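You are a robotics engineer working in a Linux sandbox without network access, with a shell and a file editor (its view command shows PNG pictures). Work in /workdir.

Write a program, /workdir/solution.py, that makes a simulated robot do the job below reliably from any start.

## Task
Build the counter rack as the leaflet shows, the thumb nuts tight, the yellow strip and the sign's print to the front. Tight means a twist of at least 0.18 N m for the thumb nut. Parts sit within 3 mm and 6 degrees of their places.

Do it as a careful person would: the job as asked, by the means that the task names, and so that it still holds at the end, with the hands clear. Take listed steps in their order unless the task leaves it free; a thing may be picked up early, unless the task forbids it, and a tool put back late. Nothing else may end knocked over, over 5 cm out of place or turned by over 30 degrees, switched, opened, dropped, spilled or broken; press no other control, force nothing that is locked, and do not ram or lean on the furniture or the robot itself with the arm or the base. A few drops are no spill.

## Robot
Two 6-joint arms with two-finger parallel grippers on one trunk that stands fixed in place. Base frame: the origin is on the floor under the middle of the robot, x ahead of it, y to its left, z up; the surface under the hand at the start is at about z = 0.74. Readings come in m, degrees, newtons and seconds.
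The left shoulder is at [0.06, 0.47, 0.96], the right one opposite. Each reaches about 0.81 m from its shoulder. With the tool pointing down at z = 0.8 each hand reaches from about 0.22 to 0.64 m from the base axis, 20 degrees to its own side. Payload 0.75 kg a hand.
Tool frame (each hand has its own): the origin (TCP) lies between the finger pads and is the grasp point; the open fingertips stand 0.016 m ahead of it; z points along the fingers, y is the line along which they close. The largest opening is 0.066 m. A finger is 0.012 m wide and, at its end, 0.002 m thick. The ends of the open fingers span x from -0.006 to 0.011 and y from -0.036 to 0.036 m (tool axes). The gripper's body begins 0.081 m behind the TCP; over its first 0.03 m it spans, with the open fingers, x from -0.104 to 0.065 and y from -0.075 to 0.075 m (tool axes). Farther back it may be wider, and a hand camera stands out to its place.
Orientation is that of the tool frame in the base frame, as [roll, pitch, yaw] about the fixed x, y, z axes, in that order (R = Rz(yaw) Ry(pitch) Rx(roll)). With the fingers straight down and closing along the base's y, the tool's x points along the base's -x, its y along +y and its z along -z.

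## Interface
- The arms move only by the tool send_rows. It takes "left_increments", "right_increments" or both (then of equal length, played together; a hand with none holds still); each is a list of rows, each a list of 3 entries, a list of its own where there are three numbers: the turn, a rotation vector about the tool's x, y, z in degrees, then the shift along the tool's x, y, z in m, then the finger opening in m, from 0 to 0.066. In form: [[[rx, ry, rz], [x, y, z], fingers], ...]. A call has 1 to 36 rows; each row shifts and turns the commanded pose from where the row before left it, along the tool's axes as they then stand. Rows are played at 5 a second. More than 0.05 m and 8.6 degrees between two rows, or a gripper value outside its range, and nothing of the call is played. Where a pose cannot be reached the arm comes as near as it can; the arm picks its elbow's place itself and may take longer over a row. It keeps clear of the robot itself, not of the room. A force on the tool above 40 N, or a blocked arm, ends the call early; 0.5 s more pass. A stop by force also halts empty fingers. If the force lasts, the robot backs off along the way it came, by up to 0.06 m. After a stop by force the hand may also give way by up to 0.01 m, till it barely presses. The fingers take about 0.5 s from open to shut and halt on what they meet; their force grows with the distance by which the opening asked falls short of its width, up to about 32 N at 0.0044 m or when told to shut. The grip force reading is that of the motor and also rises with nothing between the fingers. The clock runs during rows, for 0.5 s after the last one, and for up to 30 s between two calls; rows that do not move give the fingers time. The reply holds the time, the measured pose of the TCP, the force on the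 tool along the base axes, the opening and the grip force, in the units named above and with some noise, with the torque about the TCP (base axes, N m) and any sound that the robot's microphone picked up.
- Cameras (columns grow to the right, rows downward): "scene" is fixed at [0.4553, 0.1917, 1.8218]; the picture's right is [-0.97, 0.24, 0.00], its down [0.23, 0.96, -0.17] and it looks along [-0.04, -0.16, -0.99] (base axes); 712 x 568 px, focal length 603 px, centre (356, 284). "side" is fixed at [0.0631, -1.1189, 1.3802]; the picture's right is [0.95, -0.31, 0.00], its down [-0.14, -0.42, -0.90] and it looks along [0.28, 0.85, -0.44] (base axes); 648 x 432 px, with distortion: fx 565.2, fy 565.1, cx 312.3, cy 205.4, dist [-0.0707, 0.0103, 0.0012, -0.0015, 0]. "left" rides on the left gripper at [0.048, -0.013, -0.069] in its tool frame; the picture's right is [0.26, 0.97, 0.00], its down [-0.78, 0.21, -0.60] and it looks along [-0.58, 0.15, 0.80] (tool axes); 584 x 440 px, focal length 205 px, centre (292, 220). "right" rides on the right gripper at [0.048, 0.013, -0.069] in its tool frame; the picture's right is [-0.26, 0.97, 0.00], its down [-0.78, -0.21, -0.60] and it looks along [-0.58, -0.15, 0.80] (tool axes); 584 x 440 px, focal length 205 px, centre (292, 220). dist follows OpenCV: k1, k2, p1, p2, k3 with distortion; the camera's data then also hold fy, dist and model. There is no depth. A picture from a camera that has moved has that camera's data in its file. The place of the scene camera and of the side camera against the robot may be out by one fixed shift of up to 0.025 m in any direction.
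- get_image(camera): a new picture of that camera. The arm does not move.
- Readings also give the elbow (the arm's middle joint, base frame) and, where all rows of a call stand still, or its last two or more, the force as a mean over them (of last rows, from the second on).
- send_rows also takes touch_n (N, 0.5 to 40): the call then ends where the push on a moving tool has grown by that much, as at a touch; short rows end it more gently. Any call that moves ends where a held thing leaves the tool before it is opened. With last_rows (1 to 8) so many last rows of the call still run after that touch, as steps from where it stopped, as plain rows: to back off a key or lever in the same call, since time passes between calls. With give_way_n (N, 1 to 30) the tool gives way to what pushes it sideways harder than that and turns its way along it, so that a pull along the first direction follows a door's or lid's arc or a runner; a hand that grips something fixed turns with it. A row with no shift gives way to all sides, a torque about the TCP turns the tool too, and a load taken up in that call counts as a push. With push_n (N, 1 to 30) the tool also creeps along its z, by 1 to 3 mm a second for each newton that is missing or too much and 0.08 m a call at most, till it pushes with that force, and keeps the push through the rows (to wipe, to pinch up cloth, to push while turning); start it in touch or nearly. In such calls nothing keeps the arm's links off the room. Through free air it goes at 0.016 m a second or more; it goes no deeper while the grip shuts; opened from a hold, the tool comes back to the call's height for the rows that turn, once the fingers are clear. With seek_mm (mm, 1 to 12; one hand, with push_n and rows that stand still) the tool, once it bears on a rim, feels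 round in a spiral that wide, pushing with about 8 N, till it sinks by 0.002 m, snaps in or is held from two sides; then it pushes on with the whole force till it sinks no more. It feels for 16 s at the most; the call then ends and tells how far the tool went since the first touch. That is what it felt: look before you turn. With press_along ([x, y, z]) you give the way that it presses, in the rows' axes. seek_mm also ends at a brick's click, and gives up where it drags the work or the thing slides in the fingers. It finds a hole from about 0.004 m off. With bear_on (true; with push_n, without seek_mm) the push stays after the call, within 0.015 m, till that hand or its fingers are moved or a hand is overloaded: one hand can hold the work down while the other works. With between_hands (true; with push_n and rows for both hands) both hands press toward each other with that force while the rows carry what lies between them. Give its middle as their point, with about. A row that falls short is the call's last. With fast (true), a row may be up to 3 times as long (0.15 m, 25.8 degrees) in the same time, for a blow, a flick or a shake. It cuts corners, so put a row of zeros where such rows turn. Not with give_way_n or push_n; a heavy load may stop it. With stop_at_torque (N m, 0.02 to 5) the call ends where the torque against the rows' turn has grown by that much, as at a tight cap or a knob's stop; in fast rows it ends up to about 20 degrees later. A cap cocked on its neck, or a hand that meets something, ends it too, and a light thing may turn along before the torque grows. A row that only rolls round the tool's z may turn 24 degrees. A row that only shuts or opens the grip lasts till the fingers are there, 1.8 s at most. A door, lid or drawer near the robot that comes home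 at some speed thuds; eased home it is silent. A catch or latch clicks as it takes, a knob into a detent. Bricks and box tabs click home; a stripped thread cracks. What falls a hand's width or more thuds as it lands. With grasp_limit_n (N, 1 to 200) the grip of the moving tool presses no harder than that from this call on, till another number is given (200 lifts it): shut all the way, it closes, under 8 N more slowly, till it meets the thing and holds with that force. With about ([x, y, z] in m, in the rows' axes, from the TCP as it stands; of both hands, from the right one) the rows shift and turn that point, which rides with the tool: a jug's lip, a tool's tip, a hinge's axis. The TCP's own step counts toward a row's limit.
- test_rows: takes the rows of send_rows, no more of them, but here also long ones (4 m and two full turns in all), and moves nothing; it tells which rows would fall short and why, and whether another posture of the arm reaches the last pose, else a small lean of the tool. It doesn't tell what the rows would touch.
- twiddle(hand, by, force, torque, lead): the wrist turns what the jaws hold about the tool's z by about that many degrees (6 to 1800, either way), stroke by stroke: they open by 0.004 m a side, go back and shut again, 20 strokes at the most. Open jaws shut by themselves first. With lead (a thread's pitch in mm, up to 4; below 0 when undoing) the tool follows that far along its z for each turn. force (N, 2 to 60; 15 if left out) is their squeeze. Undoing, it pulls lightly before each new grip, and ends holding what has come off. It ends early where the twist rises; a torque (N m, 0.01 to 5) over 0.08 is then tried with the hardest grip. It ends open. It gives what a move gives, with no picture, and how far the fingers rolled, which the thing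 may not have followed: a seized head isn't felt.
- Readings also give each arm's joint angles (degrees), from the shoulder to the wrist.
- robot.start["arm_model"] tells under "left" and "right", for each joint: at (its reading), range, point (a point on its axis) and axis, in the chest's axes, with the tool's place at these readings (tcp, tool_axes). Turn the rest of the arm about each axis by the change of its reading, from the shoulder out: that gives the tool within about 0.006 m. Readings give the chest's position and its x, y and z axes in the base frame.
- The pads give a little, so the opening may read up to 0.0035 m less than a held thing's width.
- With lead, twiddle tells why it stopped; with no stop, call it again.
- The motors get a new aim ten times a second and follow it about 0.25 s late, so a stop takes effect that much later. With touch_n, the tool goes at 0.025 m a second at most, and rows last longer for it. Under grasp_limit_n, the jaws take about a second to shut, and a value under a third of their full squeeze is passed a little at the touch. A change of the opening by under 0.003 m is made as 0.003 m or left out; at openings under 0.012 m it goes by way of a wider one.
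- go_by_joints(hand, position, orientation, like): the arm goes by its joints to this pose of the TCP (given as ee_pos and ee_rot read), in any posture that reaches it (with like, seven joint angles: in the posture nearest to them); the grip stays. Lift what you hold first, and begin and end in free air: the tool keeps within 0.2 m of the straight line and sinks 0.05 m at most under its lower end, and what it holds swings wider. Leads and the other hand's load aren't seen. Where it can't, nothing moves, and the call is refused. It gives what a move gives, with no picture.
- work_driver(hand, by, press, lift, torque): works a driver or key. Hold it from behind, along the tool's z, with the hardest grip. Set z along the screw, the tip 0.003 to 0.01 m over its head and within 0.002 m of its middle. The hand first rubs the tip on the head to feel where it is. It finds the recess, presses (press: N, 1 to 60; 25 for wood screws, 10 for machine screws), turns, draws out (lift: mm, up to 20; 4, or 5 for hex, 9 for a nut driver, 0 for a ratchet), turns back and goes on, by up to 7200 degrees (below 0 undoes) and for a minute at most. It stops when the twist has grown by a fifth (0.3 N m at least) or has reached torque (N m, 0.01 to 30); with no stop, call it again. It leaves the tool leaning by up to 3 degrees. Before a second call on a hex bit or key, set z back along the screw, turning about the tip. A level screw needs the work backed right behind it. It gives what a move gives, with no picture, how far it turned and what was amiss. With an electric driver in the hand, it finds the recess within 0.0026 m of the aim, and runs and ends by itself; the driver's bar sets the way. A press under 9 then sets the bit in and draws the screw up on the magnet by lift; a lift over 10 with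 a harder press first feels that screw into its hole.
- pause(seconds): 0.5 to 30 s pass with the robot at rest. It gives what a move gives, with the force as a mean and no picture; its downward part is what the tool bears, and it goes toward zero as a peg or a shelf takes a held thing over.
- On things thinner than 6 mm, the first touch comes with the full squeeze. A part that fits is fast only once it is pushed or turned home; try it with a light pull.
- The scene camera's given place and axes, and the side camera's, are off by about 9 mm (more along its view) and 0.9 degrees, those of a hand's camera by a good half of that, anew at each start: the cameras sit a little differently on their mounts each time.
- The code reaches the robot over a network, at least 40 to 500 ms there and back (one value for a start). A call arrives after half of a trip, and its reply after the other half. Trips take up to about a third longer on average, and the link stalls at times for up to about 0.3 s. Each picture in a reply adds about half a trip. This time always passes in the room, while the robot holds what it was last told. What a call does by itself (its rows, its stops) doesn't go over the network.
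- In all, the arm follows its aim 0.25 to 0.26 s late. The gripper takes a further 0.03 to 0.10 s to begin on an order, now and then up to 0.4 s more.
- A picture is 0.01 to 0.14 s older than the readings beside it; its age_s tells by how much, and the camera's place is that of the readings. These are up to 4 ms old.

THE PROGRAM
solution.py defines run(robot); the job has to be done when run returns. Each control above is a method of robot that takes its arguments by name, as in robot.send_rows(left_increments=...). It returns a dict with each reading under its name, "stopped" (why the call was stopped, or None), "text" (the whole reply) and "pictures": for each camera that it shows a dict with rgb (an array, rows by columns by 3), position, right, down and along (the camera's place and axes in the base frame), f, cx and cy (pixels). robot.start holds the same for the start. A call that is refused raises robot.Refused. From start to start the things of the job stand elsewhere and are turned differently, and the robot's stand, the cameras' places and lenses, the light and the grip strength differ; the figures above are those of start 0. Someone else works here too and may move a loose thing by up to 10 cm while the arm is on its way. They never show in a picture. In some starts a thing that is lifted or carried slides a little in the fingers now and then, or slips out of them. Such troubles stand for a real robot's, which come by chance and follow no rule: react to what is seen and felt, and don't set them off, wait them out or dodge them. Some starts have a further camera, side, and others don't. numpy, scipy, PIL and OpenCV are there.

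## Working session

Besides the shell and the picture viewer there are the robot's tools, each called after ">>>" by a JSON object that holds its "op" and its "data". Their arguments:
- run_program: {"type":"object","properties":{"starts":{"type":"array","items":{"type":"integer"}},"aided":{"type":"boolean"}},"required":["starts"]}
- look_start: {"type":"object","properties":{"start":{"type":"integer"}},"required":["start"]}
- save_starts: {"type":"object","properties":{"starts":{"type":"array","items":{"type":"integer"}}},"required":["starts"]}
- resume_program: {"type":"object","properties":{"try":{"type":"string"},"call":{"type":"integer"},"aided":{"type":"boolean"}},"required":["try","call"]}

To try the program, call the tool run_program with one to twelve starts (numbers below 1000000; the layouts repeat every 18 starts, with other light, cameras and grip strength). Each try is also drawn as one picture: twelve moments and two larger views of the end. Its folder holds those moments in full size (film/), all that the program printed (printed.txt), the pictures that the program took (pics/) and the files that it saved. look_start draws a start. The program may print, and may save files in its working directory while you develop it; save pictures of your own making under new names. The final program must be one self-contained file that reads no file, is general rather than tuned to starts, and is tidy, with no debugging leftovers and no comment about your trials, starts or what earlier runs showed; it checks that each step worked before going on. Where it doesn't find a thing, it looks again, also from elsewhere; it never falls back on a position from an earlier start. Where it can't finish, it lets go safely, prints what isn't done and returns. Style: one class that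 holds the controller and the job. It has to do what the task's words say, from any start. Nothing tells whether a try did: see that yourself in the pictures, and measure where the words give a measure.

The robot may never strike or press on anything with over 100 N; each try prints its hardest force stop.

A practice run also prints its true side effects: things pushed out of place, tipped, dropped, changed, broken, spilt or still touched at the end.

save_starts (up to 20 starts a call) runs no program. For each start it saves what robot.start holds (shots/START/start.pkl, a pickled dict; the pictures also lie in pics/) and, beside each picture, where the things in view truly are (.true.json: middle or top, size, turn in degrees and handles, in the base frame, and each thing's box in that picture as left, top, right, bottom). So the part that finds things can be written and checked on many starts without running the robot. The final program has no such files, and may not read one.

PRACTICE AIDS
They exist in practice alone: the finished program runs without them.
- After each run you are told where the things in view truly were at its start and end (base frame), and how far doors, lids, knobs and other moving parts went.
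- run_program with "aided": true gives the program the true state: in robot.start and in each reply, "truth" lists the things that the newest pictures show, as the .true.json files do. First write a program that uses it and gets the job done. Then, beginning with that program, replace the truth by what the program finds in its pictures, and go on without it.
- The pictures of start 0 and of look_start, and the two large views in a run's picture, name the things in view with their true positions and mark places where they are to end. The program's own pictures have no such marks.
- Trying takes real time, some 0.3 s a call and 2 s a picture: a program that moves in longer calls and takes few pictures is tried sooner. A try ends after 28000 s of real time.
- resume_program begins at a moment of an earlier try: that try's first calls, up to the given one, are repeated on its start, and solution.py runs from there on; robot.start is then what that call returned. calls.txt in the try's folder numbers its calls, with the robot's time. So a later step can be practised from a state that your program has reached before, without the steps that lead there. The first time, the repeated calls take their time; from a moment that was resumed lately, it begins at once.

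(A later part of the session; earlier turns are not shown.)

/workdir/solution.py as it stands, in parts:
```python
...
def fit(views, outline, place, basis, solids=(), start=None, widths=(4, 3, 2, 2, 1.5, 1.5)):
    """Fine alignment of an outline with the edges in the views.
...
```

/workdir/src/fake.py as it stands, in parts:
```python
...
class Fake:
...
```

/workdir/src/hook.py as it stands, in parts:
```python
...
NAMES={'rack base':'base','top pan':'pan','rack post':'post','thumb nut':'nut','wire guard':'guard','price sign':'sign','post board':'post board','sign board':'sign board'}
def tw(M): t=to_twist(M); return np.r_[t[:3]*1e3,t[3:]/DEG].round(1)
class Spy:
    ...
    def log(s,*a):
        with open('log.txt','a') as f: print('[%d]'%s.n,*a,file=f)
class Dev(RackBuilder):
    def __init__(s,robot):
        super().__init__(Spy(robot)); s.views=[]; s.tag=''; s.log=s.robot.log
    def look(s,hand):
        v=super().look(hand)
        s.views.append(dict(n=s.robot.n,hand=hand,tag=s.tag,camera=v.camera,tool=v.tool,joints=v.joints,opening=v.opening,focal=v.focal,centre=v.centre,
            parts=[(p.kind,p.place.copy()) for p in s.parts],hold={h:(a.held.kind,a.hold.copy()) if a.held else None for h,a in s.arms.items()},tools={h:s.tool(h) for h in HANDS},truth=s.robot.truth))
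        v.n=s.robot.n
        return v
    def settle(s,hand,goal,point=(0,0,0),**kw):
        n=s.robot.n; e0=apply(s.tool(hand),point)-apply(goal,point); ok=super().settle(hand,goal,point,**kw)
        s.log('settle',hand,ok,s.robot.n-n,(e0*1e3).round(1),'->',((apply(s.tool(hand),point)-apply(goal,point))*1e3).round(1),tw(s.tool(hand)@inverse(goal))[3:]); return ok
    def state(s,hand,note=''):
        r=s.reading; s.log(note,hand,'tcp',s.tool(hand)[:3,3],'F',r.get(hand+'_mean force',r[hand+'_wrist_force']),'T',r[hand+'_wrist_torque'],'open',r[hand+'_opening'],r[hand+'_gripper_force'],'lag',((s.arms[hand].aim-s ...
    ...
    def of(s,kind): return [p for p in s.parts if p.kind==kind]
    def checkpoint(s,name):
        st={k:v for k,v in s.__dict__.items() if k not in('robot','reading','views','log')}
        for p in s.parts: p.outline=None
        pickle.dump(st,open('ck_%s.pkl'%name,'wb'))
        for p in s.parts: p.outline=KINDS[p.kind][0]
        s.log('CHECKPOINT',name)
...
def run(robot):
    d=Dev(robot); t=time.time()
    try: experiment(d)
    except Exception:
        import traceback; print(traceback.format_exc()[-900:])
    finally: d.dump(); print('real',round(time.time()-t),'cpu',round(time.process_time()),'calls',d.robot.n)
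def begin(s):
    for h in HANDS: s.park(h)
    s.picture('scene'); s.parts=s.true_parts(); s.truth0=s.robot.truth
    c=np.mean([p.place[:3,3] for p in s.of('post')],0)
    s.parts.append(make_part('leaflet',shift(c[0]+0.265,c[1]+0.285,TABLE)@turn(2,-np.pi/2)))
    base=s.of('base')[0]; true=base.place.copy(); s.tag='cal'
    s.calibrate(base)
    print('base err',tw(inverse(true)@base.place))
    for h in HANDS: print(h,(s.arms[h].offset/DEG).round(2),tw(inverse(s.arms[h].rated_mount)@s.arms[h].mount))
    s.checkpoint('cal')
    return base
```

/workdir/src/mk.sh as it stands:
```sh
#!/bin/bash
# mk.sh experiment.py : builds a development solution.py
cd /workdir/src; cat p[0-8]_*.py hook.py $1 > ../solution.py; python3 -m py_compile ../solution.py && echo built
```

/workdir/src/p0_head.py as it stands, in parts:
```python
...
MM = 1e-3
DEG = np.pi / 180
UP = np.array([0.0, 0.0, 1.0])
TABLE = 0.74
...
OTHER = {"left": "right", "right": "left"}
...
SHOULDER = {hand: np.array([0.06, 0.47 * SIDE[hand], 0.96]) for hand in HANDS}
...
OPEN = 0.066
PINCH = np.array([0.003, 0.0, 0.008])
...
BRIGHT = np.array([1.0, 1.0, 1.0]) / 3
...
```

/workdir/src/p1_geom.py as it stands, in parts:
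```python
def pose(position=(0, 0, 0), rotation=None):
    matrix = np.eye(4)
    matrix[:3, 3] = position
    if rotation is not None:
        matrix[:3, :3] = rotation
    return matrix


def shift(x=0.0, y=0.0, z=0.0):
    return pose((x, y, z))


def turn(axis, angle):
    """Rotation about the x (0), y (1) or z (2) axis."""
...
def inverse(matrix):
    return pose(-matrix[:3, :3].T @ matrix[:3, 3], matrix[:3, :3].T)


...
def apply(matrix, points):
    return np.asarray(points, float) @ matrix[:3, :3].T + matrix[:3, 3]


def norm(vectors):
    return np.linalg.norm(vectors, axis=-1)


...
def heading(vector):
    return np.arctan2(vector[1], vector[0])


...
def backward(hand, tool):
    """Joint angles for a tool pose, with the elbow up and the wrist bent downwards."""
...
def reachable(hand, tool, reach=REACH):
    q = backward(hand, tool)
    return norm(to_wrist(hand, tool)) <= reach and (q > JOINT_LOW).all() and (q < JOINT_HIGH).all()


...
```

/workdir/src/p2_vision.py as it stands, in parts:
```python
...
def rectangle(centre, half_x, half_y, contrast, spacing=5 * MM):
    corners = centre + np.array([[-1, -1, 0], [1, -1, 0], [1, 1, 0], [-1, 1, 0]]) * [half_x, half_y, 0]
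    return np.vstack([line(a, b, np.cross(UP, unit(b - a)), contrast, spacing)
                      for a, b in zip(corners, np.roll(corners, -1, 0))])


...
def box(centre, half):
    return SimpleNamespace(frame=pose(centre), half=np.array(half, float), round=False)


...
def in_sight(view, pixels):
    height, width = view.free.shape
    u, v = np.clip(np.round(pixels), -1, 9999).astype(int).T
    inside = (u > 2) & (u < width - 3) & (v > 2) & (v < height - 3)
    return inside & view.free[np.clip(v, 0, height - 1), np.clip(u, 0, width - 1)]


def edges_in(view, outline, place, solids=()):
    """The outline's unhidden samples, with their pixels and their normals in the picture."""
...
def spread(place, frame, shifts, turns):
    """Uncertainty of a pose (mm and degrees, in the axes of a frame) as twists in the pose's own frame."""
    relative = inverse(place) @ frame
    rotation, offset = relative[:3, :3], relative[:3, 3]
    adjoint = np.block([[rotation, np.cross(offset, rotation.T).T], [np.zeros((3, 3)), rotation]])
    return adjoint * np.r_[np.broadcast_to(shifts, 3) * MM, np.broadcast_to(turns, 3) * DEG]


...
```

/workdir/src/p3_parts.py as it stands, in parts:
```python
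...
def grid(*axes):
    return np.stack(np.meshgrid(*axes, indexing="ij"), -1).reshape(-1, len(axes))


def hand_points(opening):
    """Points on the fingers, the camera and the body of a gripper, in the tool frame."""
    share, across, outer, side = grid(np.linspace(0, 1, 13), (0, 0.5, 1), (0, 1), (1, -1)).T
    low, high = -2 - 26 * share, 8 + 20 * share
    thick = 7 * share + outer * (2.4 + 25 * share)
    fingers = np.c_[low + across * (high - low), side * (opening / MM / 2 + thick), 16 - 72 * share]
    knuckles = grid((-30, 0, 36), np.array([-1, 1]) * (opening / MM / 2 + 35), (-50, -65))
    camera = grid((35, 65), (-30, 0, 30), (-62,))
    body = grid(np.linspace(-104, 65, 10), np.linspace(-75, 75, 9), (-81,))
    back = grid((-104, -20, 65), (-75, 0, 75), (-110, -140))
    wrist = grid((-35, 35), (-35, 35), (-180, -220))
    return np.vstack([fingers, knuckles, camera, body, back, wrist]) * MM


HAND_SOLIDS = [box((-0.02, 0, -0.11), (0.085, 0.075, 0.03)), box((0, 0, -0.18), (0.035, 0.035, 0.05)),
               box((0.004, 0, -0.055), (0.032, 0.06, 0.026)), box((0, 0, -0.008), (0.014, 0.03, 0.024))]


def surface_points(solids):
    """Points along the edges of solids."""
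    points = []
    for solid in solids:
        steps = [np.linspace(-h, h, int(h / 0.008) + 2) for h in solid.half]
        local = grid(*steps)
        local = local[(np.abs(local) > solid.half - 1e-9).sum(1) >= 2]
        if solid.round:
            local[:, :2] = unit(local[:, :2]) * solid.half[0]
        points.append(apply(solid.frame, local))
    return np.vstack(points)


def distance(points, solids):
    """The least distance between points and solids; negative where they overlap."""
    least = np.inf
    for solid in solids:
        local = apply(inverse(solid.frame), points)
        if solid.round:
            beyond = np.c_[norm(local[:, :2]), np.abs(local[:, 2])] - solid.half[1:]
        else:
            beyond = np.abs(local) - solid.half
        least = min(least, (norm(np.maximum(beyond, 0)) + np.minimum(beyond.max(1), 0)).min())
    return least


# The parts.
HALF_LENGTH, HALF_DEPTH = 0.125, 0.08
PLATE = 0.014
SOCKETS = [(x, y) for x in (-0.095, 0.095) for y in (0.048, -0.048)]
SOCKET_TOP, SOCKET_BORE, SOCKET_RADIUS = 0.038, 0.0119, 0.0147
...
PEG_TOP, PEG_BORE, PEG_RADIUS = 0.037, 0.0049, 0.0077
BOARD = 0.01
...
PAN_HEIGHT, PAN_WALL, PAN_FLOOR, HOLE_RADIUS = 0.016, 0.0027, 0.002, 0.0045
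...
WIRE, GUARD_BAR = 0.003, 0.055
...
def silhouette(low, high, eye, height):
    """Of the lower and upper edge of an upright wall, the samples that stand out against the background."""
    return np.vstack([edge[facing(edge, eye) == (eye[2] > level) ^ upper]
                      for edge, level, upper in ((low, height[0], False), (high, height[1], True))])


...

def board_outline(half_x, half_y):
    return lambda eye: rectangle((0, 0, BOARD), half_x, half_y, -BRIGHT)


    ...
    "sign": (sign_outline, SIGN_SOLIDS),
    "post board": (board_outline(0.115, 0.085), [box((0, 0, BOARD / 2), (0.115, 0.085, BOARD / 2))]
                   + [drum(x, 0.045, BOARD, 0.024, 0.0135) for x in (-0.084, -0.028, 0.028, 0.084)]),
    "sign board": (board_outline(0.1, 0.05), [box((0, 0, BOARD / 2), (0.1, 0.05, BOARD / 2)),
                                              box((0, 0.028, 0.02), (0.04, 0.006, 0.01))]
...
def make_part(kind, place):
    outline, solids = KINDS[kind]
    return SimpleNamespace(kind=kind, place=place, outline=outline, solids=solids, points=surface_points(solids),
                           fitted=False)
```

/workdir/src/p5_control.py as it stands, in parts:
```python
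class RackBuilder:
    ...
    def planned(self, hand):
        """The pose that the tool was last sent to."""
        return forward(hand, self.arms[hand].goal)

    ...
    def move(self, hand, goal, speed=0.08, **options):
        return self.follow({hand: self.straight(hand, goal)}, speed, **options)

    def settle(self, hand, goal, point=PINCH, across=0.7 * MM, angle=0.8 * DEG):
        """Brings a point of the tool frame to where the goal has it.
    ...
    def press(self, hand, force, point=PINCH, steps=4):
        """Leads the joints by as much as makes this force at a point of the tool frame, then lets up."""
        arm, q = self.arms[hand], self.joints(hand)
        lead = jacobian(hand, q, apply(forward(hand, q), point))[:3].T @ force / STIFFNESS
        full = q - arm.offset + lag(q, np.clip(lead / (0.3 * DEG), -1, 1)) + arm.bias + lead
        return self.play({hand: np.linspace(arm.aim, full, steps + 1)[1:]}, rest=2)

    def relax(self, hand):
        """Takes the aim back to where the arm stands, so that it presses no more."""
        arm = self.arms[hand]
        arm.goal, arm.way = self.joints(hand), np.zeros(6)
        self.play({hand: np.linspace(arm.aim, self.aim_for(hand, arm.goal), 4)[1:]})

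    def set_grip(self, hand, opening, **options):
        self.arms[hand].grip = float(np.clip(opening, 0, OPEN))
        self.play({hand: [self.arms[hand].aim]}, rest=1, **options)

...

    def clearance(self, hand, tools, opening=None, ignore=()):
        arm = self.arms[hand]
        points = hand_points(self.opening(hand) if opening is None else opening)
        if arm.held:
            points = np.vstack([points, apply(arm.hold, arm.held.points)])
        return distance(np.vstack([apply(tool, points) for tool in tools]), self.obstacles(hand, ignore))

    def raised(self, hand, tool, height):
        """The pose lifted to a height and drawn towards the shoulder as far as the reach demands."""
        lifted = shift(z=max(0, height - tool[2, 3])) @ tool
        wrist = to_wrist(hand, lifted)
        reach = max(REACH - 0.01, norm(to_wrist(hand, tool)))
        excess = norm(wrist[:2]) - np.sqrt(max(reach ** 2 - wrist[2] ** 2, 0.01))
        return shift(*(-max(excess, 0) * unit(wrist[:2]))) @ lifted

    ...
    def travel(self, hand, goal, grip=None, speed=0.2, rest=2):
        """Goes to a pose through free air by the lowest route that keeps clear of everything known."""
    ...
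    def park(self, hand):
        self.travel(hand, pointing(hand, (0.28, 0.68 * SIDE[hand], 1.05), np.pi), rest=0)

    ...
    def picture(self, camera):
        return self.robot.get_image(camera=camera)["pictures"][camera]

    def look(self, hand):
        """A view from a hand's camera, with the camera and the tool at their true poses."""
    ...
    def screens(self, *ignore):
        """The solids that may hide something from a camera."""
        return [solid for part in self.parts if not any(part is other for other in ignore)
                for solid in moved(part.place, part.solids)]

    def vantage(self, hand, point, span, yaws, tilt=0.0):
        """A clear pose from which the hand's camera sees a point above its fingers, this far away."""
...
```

View /workdir/tmp/a.png

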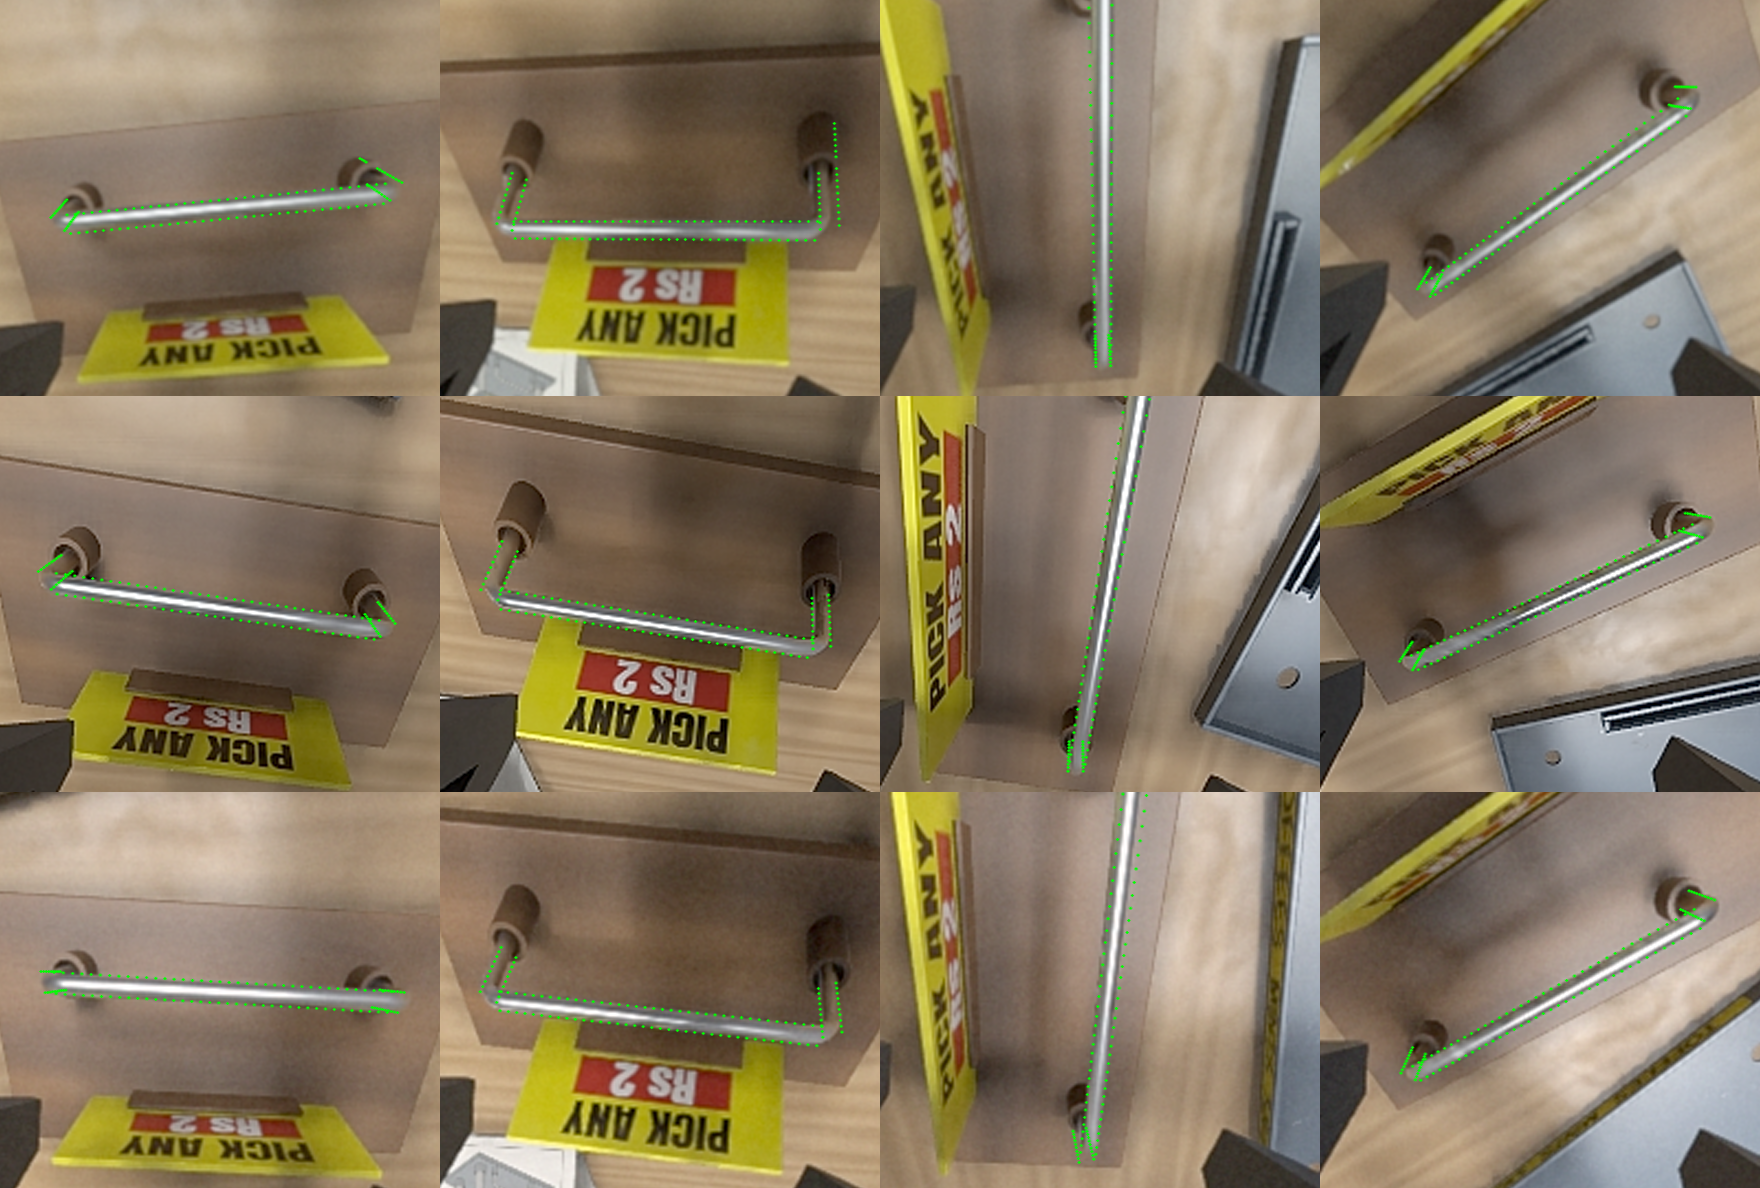

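```bash
cd /workdir/src; python3 - <<'EOF'
s=open('p3_parts.py').read()
a=s.index('    knuckles = grid('); b=s.index('HAND_SOLIDS =')
s=s[:a]+'''    knuckles = grid((-30, 0, 36), np.array([-1, 1]) * (opening / MM / 2 + 35), (-50, -65))
    return np.vstack([fingers * MM, knuckles * MM, BODY_POINTS])


'''+s[b:]
a=s.index('def hand_points('); b=s.index('def surface_points(')
hp=s[a:b]; s=s[:a]+s[b:]
s=s.replace('''def surface_points(solids):
    """Points along the edges of solids."""
    points = []
    for solid in solids:
        steps = [np.linspace(-h, h, int(h / 0.008) + 2) for h in solid.half]
        local = grid(*steps)
        local = local[(np.abs(local) > solid.half - 1e-9).sum(1) >= 2]
''','''def surface_points(solids, spacing=0.016):
    points = []
    for solid in solids:
        local = grid(*(np.linspace(-h, h, int(2 * h / spacing) + 2) for h in solid.half))
        local = local[(np.abs(local) > solid.half - 1e-9).sum(1) > solid.round]
''')
s=s.replace('''    """The least distance between points and solids; negative where they overlap."""
    least = np.inf
    for solid in solids:
        local = apply(inverse(solid.frame), points)
''','''    """The least distance between points and solids, up to 0.04 m; negative where they overlap."""
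    least = 0.04
    for solid in solids:
        extent = np.abs(solid.frame[:3, :3]) @ solid.half + max(least, 0)
        near = points[points[:, 2] < solid.frame[2, 3] + extent[2]]
        near = near[(np.abs(near - solid.frame[:3, 3]) < extent).all(1)]
        if not len(near):
            continue
        local = apply(inverse(solid.frame), near)
''')
hp=hp[:hp.index('HAND_SOLIDS =')]
hp='''HAND_SOLIDS = [box((-0.02, 0, -0.11), (0.085, 0.075, 0.03)), box((0, 0, -0.18), (0.035, 0.035, 0.05)),
               box((0.05, 0, -0.072), (0.015, 0.03, 0.01)), box((0.004, 0, -0.055), (0.032, 0.06, 0.026)),
               box((0.003, 0, -0.008), (0.016, 0.03, 0.024))]
BODY_POINTS = surface_points(HAND_SOLIDS[:3], 0.02)


'''+hp+'''def gripping(point, yaw=0.0, lean=0.0, roll=0.0):
    """Tool pose that pinches a point from above: headed, rolled sideways, and leant over its camera."""
    return pose(point) @ turn(2, yaw) @ turn(0, roll) @ turn(1, lean) @ turn(0, np.pi) @ pose(-PINCH)


'''
s=s.replace('# The parts.\n',hp+'# The parts.\n')
s=s.replace('''    "sign board": (board_outline(0.1, 0.05), [''','''    "sign board": (sign_board_outline, [''')
s=s.replace('''def board_outline(half_x, half_y):
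    return lambda eye: rectangle((0, 0, BOARD), half_x, half_y, -BRIGHT)
''','''def board_outline(half_x, half_y, eye):
    return silhouette(*(rectangle((0, 0, z), half_x, half_y, -BRIGHT) for z in (0, BOARD)), eye, (0, BOARD))


def post_board_outline(eye):
    return board_outline(0.115, 0.085, eye)


def sign_board_outline(eye):
    return board_outline(0.1, 0.05, eye)
''').replace("(board_outline(0.115, 0.085), [","(post_board_outline, [")
open('p3_parts.py','w').write(s)
EOF
cat > p6_hands.py <<'EOF'

    # ---------------------------------------------------------------- handling

    def sight(self, part, view, doubt=6.0, swivel=2.0):
        """Measures a resting part, which may be this far off (mm and degrees); tells whether it was seen."""
        guess = part.place
        basis = spread(guess, pose(guess[:3, 3]), (doubt, doubt, 1), (0.3, 0.3, swivel))
        if part.kind in ("base", "pan"):
            basis = np.hstack([basis, spread(guess, view.camera, 1, 0.3)])
        found = locate([view], part.outline, guess, basis, self.screens(part))
        if found.count < 15 or found.share < 0.45:
            return False
        part.place = found.place
        return True

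    def stance(self, hand, place, grip, opening, rise, spins=(0.0,), ignore=()):
        """The best clear tool pose that grips a part at this place and can rise from it, with its cost."""
        best = np.inf, None
        for spin in spins:
            tools = [shift(z=z) @ place @ turn(2, spin) @ grip for z in (0, rise / 2, rise)]
            q = backward(hand, tools[0])
            cost = 0.3 * (q[5] / np.pi) ** 2 + 0.3 * q[3] ** 2
            if cost < best[0] and all(reachable(hand, tool) for tool in tools):
                gap = self.clearance(hand, tools[:2], opening, ignore, loaded=False)
                cost += 30 * max(0, 0.015 - gap)
                if gap > 2 * MM and cost < best[0]:
                    best = cost, tools[0]
        return best

    def choose_grip(self, hand, part, seat, rise):
        """The grip that suits both the part's present place and its seat."""
        style, best = STYLES[part.kind], (np.inf, None, None)
        for cost, grip in sorted(style.grips, key=lambda option: option[0]):
            if cost >= best[0]:
                break
            put = self.stance(hand, seat, grip, style.opening, rise, style.spins, [part])
            if put[1] is not None:
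                take = self.stance(hand, part.place, grip, style.opening, style.lift, style.spins, [part])
                if cost + put[0] + take[0] < best[0]:
                    best = cost + put[0] + take[0], take[1], put[1] @ inverse(grip), grip
        if best[1] is None:
            raise RuntimeError("the %s hand has no grip for the %s" % (hand, part.kind))
        return best[1:]

    def pick(self, hand, part, tool, grip):
        """Takes a part with this grip and lifts it."""
        arm, style = self.arms[hand], STYLES[part.kind]
        part.place = tool @ inverse(grip)
        self.travel(hand, self.raised(hand, tool, tool[2, 3] + style.hover), style.opening)
        if not self.sight(part, self.look(hand), 4, style.swivel):
            raise RuntimeError("the %s isn't there" % part.kind)
        tool = part.place @ grip
        self.move(hand, shift(z=0.012) @ tool)
        self.settle(hand, shift(z=0.012) @ tool, across=MM)
        self.move(hand, tool, 0.04)
        before = self.tool(hand)
        self.set_grip(hand, 0)
        local = inverse(before) @ part.place
        arm.held, arm.hold = part, shift(y=-apply(local, apply(grip, PINCH))[1]) @ local
        self.move(hand, shift(z=style.lift) @ self.planned(hand), 0.05)

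    def check_hold(self, hand, views):
        """Measures how the held part sits in the fingers."""
        arm, tool = self.arms[hand], self.tool(hand)
        guess = tool @ arm.hold
        basis = spread(guess, tool @ pose(PINCH), *STYLES[arm.held.kind].play)
        found = locate(views, arm.held.outline, guess, basis, self.screens(arm.held))
        if found.share > 0.35:
            arm.hold = inverse(tool) @ found.place
        return found

    def let_go(self, hand, rise):
        arm = self.arms[hand]
        self.relax(hand)
        arm.held.place = self.tool(hand) @ arm.hold
        opening, arm.held = STYLES[arm.held.kind].opening, None
        self.set_grip(hand, opening)
        self.move(hand, self.raised(hand, self.planned(hand), self.planned(hand)[2, 3] + rise))
EOF
cat > p4_styles.py <<'EOF'


# How each part is handled: its grips with their costs, the turns that leave it the same, the opening of
# the fingers, the height from which it is viewed and to which it is lifted, and its play (mm, degrees).
ROUND = np.arange(0, 360, 15) * DEG
STYLES = {
    "guard": SimpleNamespace(
        grips=[(abs(lean) / 30 + abs(roll) / 15, gripping((0, 0, GUARD_BAR), yaw, lean * DEG, roll * DEG))
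               for yaw in (0, np.pi) for lean in (0, -10, 10) for roll in (0, -6, 6, -12, 12)],
        spins=(0.0,), opening=0.024, hover=0.07, lift=0.04, swivel=2, play=((2, 0.5, 1), (2, 1, 1))),
    "post": SimpleNamespace(
        grips=[(lean / 30, gripping((0, 0, 0.11 - max(0, lean - 30) * MM), 0, lean * DEG)) for lean in range(0, 70, 5)],
        spins=ROUND, opening=0.038, hover=0.06, lift=0.03, swivel=0, play=((1, 0.4, 1), (1, 1.5, 0))),
    "pan": SimpleNamespace(
        grips=[(abs(lean) / 30, gripping((0, PAN_WALL / 2 - HALF_DEPTH, 0.0125), yaw, lean * DEG))
               for yaw in (0, np.pi) for lean in (0, -10, 10)],
        spins=(0.0,), opening=0.024, hover=0.08, lift=0.03, swivel=2, play=((2, 1, 2), (3, 2, 1.5))),
    "nut": SimpleNamespace(
        grips=[(lean / 30, gripping((0, 0, 0.025), 0, lean * DEG)) for lean in range(0, 45, 4)],
        spins=ROUND, opening=0.042, hover=0.05, lift=0.03, swivel=0, play=((1.5, 0.5, 1), (1.5, 2, 0))),
    "sign": SimpleNamespace(
        grips=[(abs(lean) / 30 + abs(roll) / 8, gripping((0, 0, 0.066), yaw, lean * DEG, roll * DEG))
               for yaw in (0, np.pi) for lean in (0, -12, 12, -24, 24) for roll in (0, -4, 4, -8, 8)],
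        spins=(0.0,), opening=0.024, hover=0.06, lift=0.035, swivel=2, play=((2, 0.5, 1.5), (3, 2, 1))),
}
EOF
python3 - <<'EOF'
s=open('p5_control.py').read()
s=s.replace("def clearance(self, hand, tools, opening=None, ignore=()):","def clearance(self, hand, tools, opening=None, ignore=(), loaded=True):").replace("        if arm.held:\n            points = np.vstack([points, apply(arm.hold","        if arm.held and loaded:\n            points = np.vstack([points, apply(arm.hold")
s=s.replace('''        return [solid for part in self.parts if not any(part is other for other in ignore)
''','''        for hand, arm in self.arms.items():
            if arm.held:
                arm.held.place = self.tool(hand) @ arm.hold
        return [solid for part in self.parts if not any(part is other for other in ignore)
''')
open('p5_control.py','w').write(s)
s=open('hook.py').read()
s=s.replace("def settle(s,hand,goal,point=(0,0,0),**kw):","def settle(s,hand,goal,point=PINCH,**kw):")
s=s.replace("    def state(s,hand,note=''):",'''    def sight(s,part,view,*a,**k):
        P=part.place; ok=super().sight(part,view,*a,**k); s.log('sight',part.kind,ok,LAST[0].count,round(LAST[0].share,2),tw(inverse(P)@LAST[0].place)); s.draw(view,[(part.outline,LAST[0].place)],part.kind,s.screens(part)); return ok
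    def check_hold(s,hand,views):
        a=s.arms[hand]; H=a.hold; f=super().check_hold(hand,views); s.log('hold',a.held.kind,f.count,round(f.share,2),tw(inverse(H)@inverse(s.tool(hand))@f.place))
        for v in views: s.draw(v,[(a.held.outline,f.place)],'held',s.screens(a.held))
        return f
    def draw(s,view,items,name,solids=()):
        im=cv2.resize((255*(view.rgb[...,::-1]/255.)**.7).astype(np.uint8),None,fx=2,fy=2,interpolation=cv2.INTER_CUBIC)
        for outline,place in items:
            _,px,_=edges_in(view,outline,place,solids)
            for u in px[in_sight(view,px)]: cv2.circle(im,tuple((((u+.5)*2-.5)*16).round().astype(int)),14,(0,255,0),-1,cv2.LINE_AA,4)
        cv2.imwrite('v%03d_%s.jpg'%(view.n,name.replace(' ','')),im)
    def true(s,kind,near=None):
        T=[t for t in s.robot.truth or [] if NAMES.get(t['name'])==kind]
        if near is not None: T=sorted(T,key=lambda t:norm(np.array(t['centre'][:2])-near[:2]))[:1]
        return [(t['centre'],t.get('yaw'),t.get('tilt'),t.get('foot_top_z')) for t in T]
    def state(s,hand,note=''):''')
s=s.replace("class Dev(RackBuilder):",'''LAST=[None]; _locate=locate
def locate(*a,**k):
    LAST[0]=_locate(*a,**k); return LAST[0]
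class Dev(RackBuilder):''')
s=s.replace("    base=s.of('base')[0]; true=base.place.copy(); s.tag='cal'",'''    if not s.of('post board'):
        P=s.of('post'); d=P[-1].place[:3,3]-P[0].place[:3,3]; d=d if d[1]<0 else -d
        s.parts.append(make_part('post board',shift(c[0],c[1],TABLE)@turn(2,heading(d))@shift(y=-.045)))
    if not s.of('sign board'): s.parts.append(make_part('sign board',s.of('guard')[0].place@shift(0,.025,-.01)))
    base=s.of('base')[0]; true=base.place.copy(); s.tag='cal\'''')
open('hook.py','w').write(s)
EOF
cat > x3.py <<'EOF'
def put(s,h,part,target,local,entry,eye=None,depth=.012):
    a=s.arms[h]; s.tag=part.kind
    tool,seat,grip=s.choose_grip(h,part,target.place@local,entry+.012); local=inverse(target.place)@seat
    s.log('grip',part.kind,'lean',np.arccos(-tool[2,2]).round(2)/DEG,(backward(h,tool)/DEG).round(),(backward(h,seat@grip)/DEG).round())
    s.pick(h,part,tool,grip); s.state(h,'lifted'); s.check_hold(h,[s.look(h)])
    at=lambda z:target.place@local@shift(z=z)@inverse(a.hold)
    s.travel(h,s.raised(h,at(entry+.012),at(entry+.025)[2,3])); s.settle(h,s.planned(h),across=2*MM)
    for attempt in range(3):
        v=s.look(h); s.sight(target,v,3,1); views=[v]
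        if eye and attempt==0: eye()
        s.check_hold(h,views)
        s.move(h,at(entry+.004)); s.settle(h,at(entry+.004),a.hold[:3,3]); s.look(h)
        if eye: s.look(OTHER[h])
        s.move(h,at(entry-depth),0.04,rest=2); s.state(h,'down')
        rel=tw(inverse(target.place@local)@s.tool(h)@a.hold); s.log('rel',rel,'entry',entry*1e3)
        if rel[2]<entry*1e3-4: break
        s.move(h,at(entry+.02))
    else: raise RuntimeError('not in')
    s.move(h,at(-.003),.03,rest=2)
    for F in (0,6,12,20,28) if part.kind!='pan' else (0,):
        if F: s.press(h,-F*UP,apply(inverse(s.tool(h)),apply(s.tool(h),PINCH)))
        s.state(h,'press %d'%F); s.log('   rel',tw(inverse(target.place@local)@s.tool(h)@a.hold),s.true(part.kind,(target.place@local)[:3,3]))
    s.relax(h); s.log('   relaxed',tw(inverse(target.place@local)@s.tool(h)@a.hold))
    if part.kind!='pan':
        s.press(h,6*UP); s.state(h,'pull'); s.log('   pulled',tw(inverse(target.place@local)@s.tool(h)@a.hold)); s.press(h,-15*UP)
    s.let_go(h,.05); s.look(h); s.log('   true',s.true(part.kind,(target.place@local)[:3,3]),s.true('base')); part.place=target.place@local
def experiment(s):
    base=begin(s)
    def eye():
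        p=apply(base.place,(0,-.068,.05)); s.travel('right',s.vantage('right',p,.2,[heading(SHOULDER['right']-p)],30*DEG),OPEN); s.look('right')
    put(s,'left',s.of('guard')[0],base,shift(0,-.068,PLATE),PEG_TOP-PLATE,eye); s.park('left'); s.checkpoint('guard')
    posts=sorted(s.of('post'),key=lambda p:-p.place[1,3])
    for post,(x,y) in zip(posts,SOCKETS): put(s,'right',post,base,shift(x,y,PLATE),SOCKET_TOP-PLATE)
    s.park('right'); s.picture('scene'); s.checkpoint('posts')
EOF
./mk.sh x3.py; cat ../tmp/fk/t.py; cd ../tmp/fk; timeout 500 python3 t.py 4 2>&1 | tail -12 | cut -c1-200
```

```text
built
import sys; sys.path[:0]=['/workdir','/workdir/src']
import solution as S,fake
S.RackBuilder.calibrate0=S.RackBuilder.calibrate
def cal(s,base):
    L=S.locate
    def loc(v,o,p,b,so): f=L(v,o,p,b,so); f.place=p; f.share=1; f.count=100; return f
    S.locate=loc; s.calibrate0(base); S.locate=L
S.RackBuilder.calibrate=cal
S.run(fake.Fake(int(sys.argv[1])))
         ~~~~~~~~~~^^^
  File "/workdir/solution.py", line 1158, in experiment
    put(s,'left',s.of('guard')[0],base,shift(0,-.068,PLATE),PEG_TOP-PLATE,eye); s.park('left'); s.checkpoint('guard')
    ~~~^^^^^^^^^^^^^^^^^^^^^^^^^^^^^^^^^^^^^^^^^^^^^^^^^^^^^^^^^^^^^^^^^^^^^^^
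  File "/workdir/solution.py", line 1132, in put
    s.pick(h,part,tool,grip); s.state(h,'lifted'); s.check_hold(h,[s.look(h)])
    ~~~~~~^^^^^^^^^^^^^^^^^^
  File "/workdir/solution.py", line 1005, in pick
    raise RuntimeError("the %s isn't there" % part.kind)
RuntimeError: the guard isn't there

real 4 cpu 5 calls 25
```

```bash
cd /workdir; wc -l src/p*.py src/hook.py | head -12; cat > tmp/fk/t.py <<'EOF'
import sys; sys.path[:0]=['/workdir','/workdir/src']
import solution as S,fake
L=S._locate
def loc(v,o,p,b,so=()): f=S.fit(v,o,p,b,so,widths=(2,)); f.place=p; f.share=1; f.count=100; return f
S._locate=loc
S.run(fake.Fake(int(sys.argv[1])))
EOF
cd tmp/fk; rm -f log.txt; timeout 500 python3 t.py 4 2>&1 | tail -8 | cut -c1-200; grep -E "grip|settle" log.txt | head -20 | cut -c1-200
```

```text
   39 src/p0_head.py
  123 src/p1_geom.py
  232 src/p2_vision.py
  211 src/p3_parts.py
   25 src/p4_styles.py
  324 src/p5_control.py
   78 src/p6_hands.py
   95 src/hook.py
 1127 total
base err [ 0.1  0.1  0.   0.   0.  -0. ]
left [-0.    0.   -0.01 -0.04 -0.04 -0.  ] [-5.9  3.7 -8.6 -0.2 -0.3 -0.3]
right [ 0.01 -0.   -0.01  0.   -0.02  0.  ] [-6.5  4.2 -0.5 -0.4  0.1  0. ]
real 3 cpu 4 calls 166
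[23] grip guard lean 0.0 [ -5.  28. 100.   0.  52.  95.] [-58.  28. 100.   0.  53.  30.]
[28] settle left True 2 [ 0.  -1.8  0.3] -> [-0.1 -0.2 -0. ] [-0.1 -0.1 -0.1]
[34] settle left True 1 [ 4.9 -6.3 22.2] -> [ 0.1  0.1 -0.3] [-0.  -0.2  0.1]
[38] settle left True 0 [ 0.2  0.  -0.2] -> [ 0.2  0.  -0.2] [-0.  -0.2  0. ]
[54] grip post lean 55.00394833255903 [ 60.  60.  49. -46. 101. 123.] [64. 65. 39. -4. 21.  5.]
[58] settle right True 1 [ 1.4 -0.3  1.5] -> [ 0.1 -0.1  0.2] [0.2 0.  0. ]
[65] settle right True 2 [-2.1  4.5 10.5] -> [0.2 0.6 0.4] [ 0.  -0.1 -0.1]
[68] settle right True 1 [-1.9 -3.8 -8.3] -> [-0.2 -0.4 -0.9] [-0.1  0.  -0. ]
[82] grip post lean 45.26366581533504 [ 50.  58.  47. -29. 110. 138.] [ 68.  56.  49.  12.  31. -16.]
[87] settle right True 2 [ 1.2 -0.3  1.4] -> [ 0.1 -0.1  0.1] [ 0.2 -0.1  0. ]
[93] settle right True 1 [-3.8  1.3  0.5] -> [-0.5  0.1  0. ] [ 0.1 -0.1  0.1]
[95] settle right True 0 [-0.4  0.1  0.2] -> [-0.4  0.1  0.2] [ 0.1 -0.1  0.1]
[109] grip post lean 9.740282517223996 [ 30.  20. 102.   6.  50. -33.] [54. 50. 48.  1. 72. -8.]
[112] settle right True 0 [ 0.5 -0.7 -0.1] -> [ 0.5 -0.7 -0.1] [ 0.3 -0.2 -0.2]
[119] settle right True 2 [0.2 2.5 8.2] -> [0.3 0.6 0.1] [ 0.  -0.1 -0. ]
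[122] settle right True 1 [-3.3 -4.4 -6.2] -> [ 0.  -0.8 -0.8] [-0.1 -0.1  0.3]
[136] grip post lean 0.0 [ 26.  20. 100.   0.  59.  -4.] [63. 45. 57.  0. 79.  1.]
[141] settle right True 2 [ 0.8 -1.5 -0.2] -> [ 0.  -0.1 -0.1] [ 0.  -0.1 -0.1]
[148] settle right True 2 [-1.8  3.3  7.3] -> [-0.   0.1 -0.4] [-0. -0. -0.]
[150] settle right True 0 [ 0.1  0.1 -0.3] -> [ 0.1  0.1 -0.3] [-0. -0. -0.]
```

>>> {"op": "run_program", "data": {"starts": [4,6], "aided": true}}

```text
start 4: the program ran to its end; ended at 321 s after 173 calls; force stops 6, the hardest at 53 N; side effects: none; picture: runs/009_start4/film.png
truly, at the start (base frame, m): rack base middle [0.355, 0.11, 0.759], turned -88.0 degrees; top pan middle [0.331, 0.383, 0.751], turned -93.0 degrees; rack post middle [0.433, -0.121, 0.819], turned -90.0 degrees; rack post middle [0.433, -0.177, 0.819], turned -90.0 degrees; rack post middle [0.433, -0.233, 0.819], turned -90.0 degrees; rack post middle [0.433, -0.289, 0.819], turned -90.0 degrees; wire guard middle [0.488, 0.434, 0.779], turned -100.0 degrees; price sign middle [0.54, 0.425, 0.787], turned -100.0 degrees; thumb nut middle [0.357, -0.111, 0.765], turned 81.0 degrees; thumb nut middle [0.365, -0.184, 0.765], turned 111.0 degrees; thumb nut middle [0.348, -0.233, 0.765], turned 90.0 degrees; thumb nut middle [0.348, -0.289, 0.765], turned 90.0 degrees; post board middle [0.388, -0.205, 0.752], turned -90.0 degrees; sign board middle [0.513, 0.43, 0.757], turned -100.0 degrees; counter rack leaflet middle [0.698, 0.08, 0.873], turned -90.0 degrees
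truly, at the end (base frame, m): rack base middle [0.353, 0.111, 0.759], turned -88.0 degrees; top pan middle [0.331, 0.383, 0.751], turned -93.0 degrees; rack post middle [0.398, 0.207, 0.825], turned 30.0 degrees; rack post middle [0.302, 0.204, 0.825], turned 87.0 degrees; rack post middle [0.405, 0.017, 0.825], turned -97.0 degrees; rack post middle [0.309, 0.015, 0.825], turned -61.0 degrees; wire guard middle [0.284, 0.108, 0.785], turned -88.0 degrees; price sign middle [0.541, 0.424, 0.787], turned -101.0 degrees; thumb nut middle [0.357, -0.111, 0.765], turned 81.0 degrees; thumb nut middle [0.365, -0.184, 0.765], turned 111.0 degrees; thumb nut middle [0.348, -0.233, 0.765], turned 90.0 degrees; thumb nut middle [0.347, -0.289, 0.765], turned 90.0 degrees
base err [ 0.5 -4.5 -0.6  0.   0.  -0.3]
left [-0.85 -0.72  0.1   1.41  0.9  -1.34] [-4.3  0.7 -3.3 -0.2 -0.8  0.2]
right [-0.94 -0.7   0.9   2.07  1.74 -2.97] [-6.6  4.2  0.1 -0.3  0.3  0.2]
real 427 cpu 10 calls 173

start 6: the program ran to its end; ended at 124 s after 57 calls; force stops 1, the hardest at 46 N; side effects: none; picture: runs/009_start6/film.png
truly, at the start (base frame, m): rack base middle [0.404, 0.093, 0.759], turned -91.0 degrees; top pan middle [0.359, 0.409, 0.751], turned -79.0 degrees; rack post middle [0.472, -0.121, 0.819], turned -87.0 degrees; rack post middle [0.476, -0.177, 0.819], turned -87.0 degrees; rack post middle [0.479, -0.233, 0.819], turned -87.0 degrees; rack post middle [0.482, -0.289, 0.819], turned -87.0 degrees; wire guard middle [0.522, 0.412, 0.779], turned -87.0 degrees; price sign middle [0.575, 0.414, 0.787], turned -87.0 degrees; thumb nut middle [0.388, -0.126, 0.765], turned 93.0 degrees; thumb nut middle [0.391, -0.182, 0.765], turned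 93.0 degrees; thumb nut middle [0.394, -0.238, 0.765], turned 93.0 degrees; thumb nut middle [0.417, -0.31, 0.765], turned -112.0 degrees; post board middle [0.432, -0.208, 0.752], turned -87.0 degrees; counter rack leaflet middle [0.748, 0.08, 0.873], turned -90.0 degrees
truly, at the end (base frame, m): rack base middle [0.404, 0.093, 0.759], turned -91.0 degrees; top pan middle [0.359, 0.409, 0.751], turned -79.0 degrees; rack post middle [0.472, -0.121, 0.819], turned -87.0 degrees; rack post middle [0.476, -0.177, 0.819], turned -87.0 degrees; rack post middle [0.479, -0.233, 0.819], turned -87.0 degrees; rack post middle [0.482, -0.289, 0.819], turned -87.0 degrees; wire guard middle [0.31, 0.125, 0.766], turned -96.0 degrees; price sign middle [0.576, 0.414, 0.787], turned -87.0 degrees; thumb nut middle [0.388, -0.126, 0.765], turned 93.0 degrees; thumb nut middle [0.391, -0.182, 0.765], turned 93.0 degrees; thumb nut middle [0.394, -0.238, 0.765], turned 93.0 degrees; thumb nut middle [0.417, -0.31, 0.765], turned -112.0 degrees; post board middle [0.432, -0.208, 0.752], turned -87.0 degrees
base err [ 0.9 13.   0.   0.   0.   0. ]
left [-0.3   0.12  0.04  0.77 -3.47  1.78] [-1.5 -1.   1.   0.2  0.1 -0.1]
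right [-0.53  0.21 -0.49  1.1  -2.95 -1.19] [-5.9 -2.1  5.3  0.3 -0.5  0.1]
Traceback (most recent call last):
  File "solution.py", line 1109, in run
    try: experiment(d)
         ~~~~~~~~~~^^^
  File "solution.py", line 1160, in experiment
    for post,(x,y) in zip(posts,SOCKETS): put(s,'right',post,base,shift(x,y,PLATE),SOCKET_TOP-PLATE)
                                          ~~~^^^^^^^^^^^^^^^^^^^^^^^^^^^^^^^^^^^^^^^^^^^^^^^^^^^^^^^
  File "solution.py", line 1130, in put
    tool,seat,grip=s.choose_grip(h,part,target.place@local,entry+.012); local=inverse(target.place)@seat
                   ~~~~~~~~~~~~~^^^^^^^^^^^^^^^^^^^^^^^^^^^^^^^^^^^^^^
  File "solution.py", line 996, in choose_grip
    raise RuntimeError("the %s hand has no grip for the %s" % (hand, part.kind))
RuntimeError: the right hand has no grip for the post

real 146 cpu 7 calls 57
```

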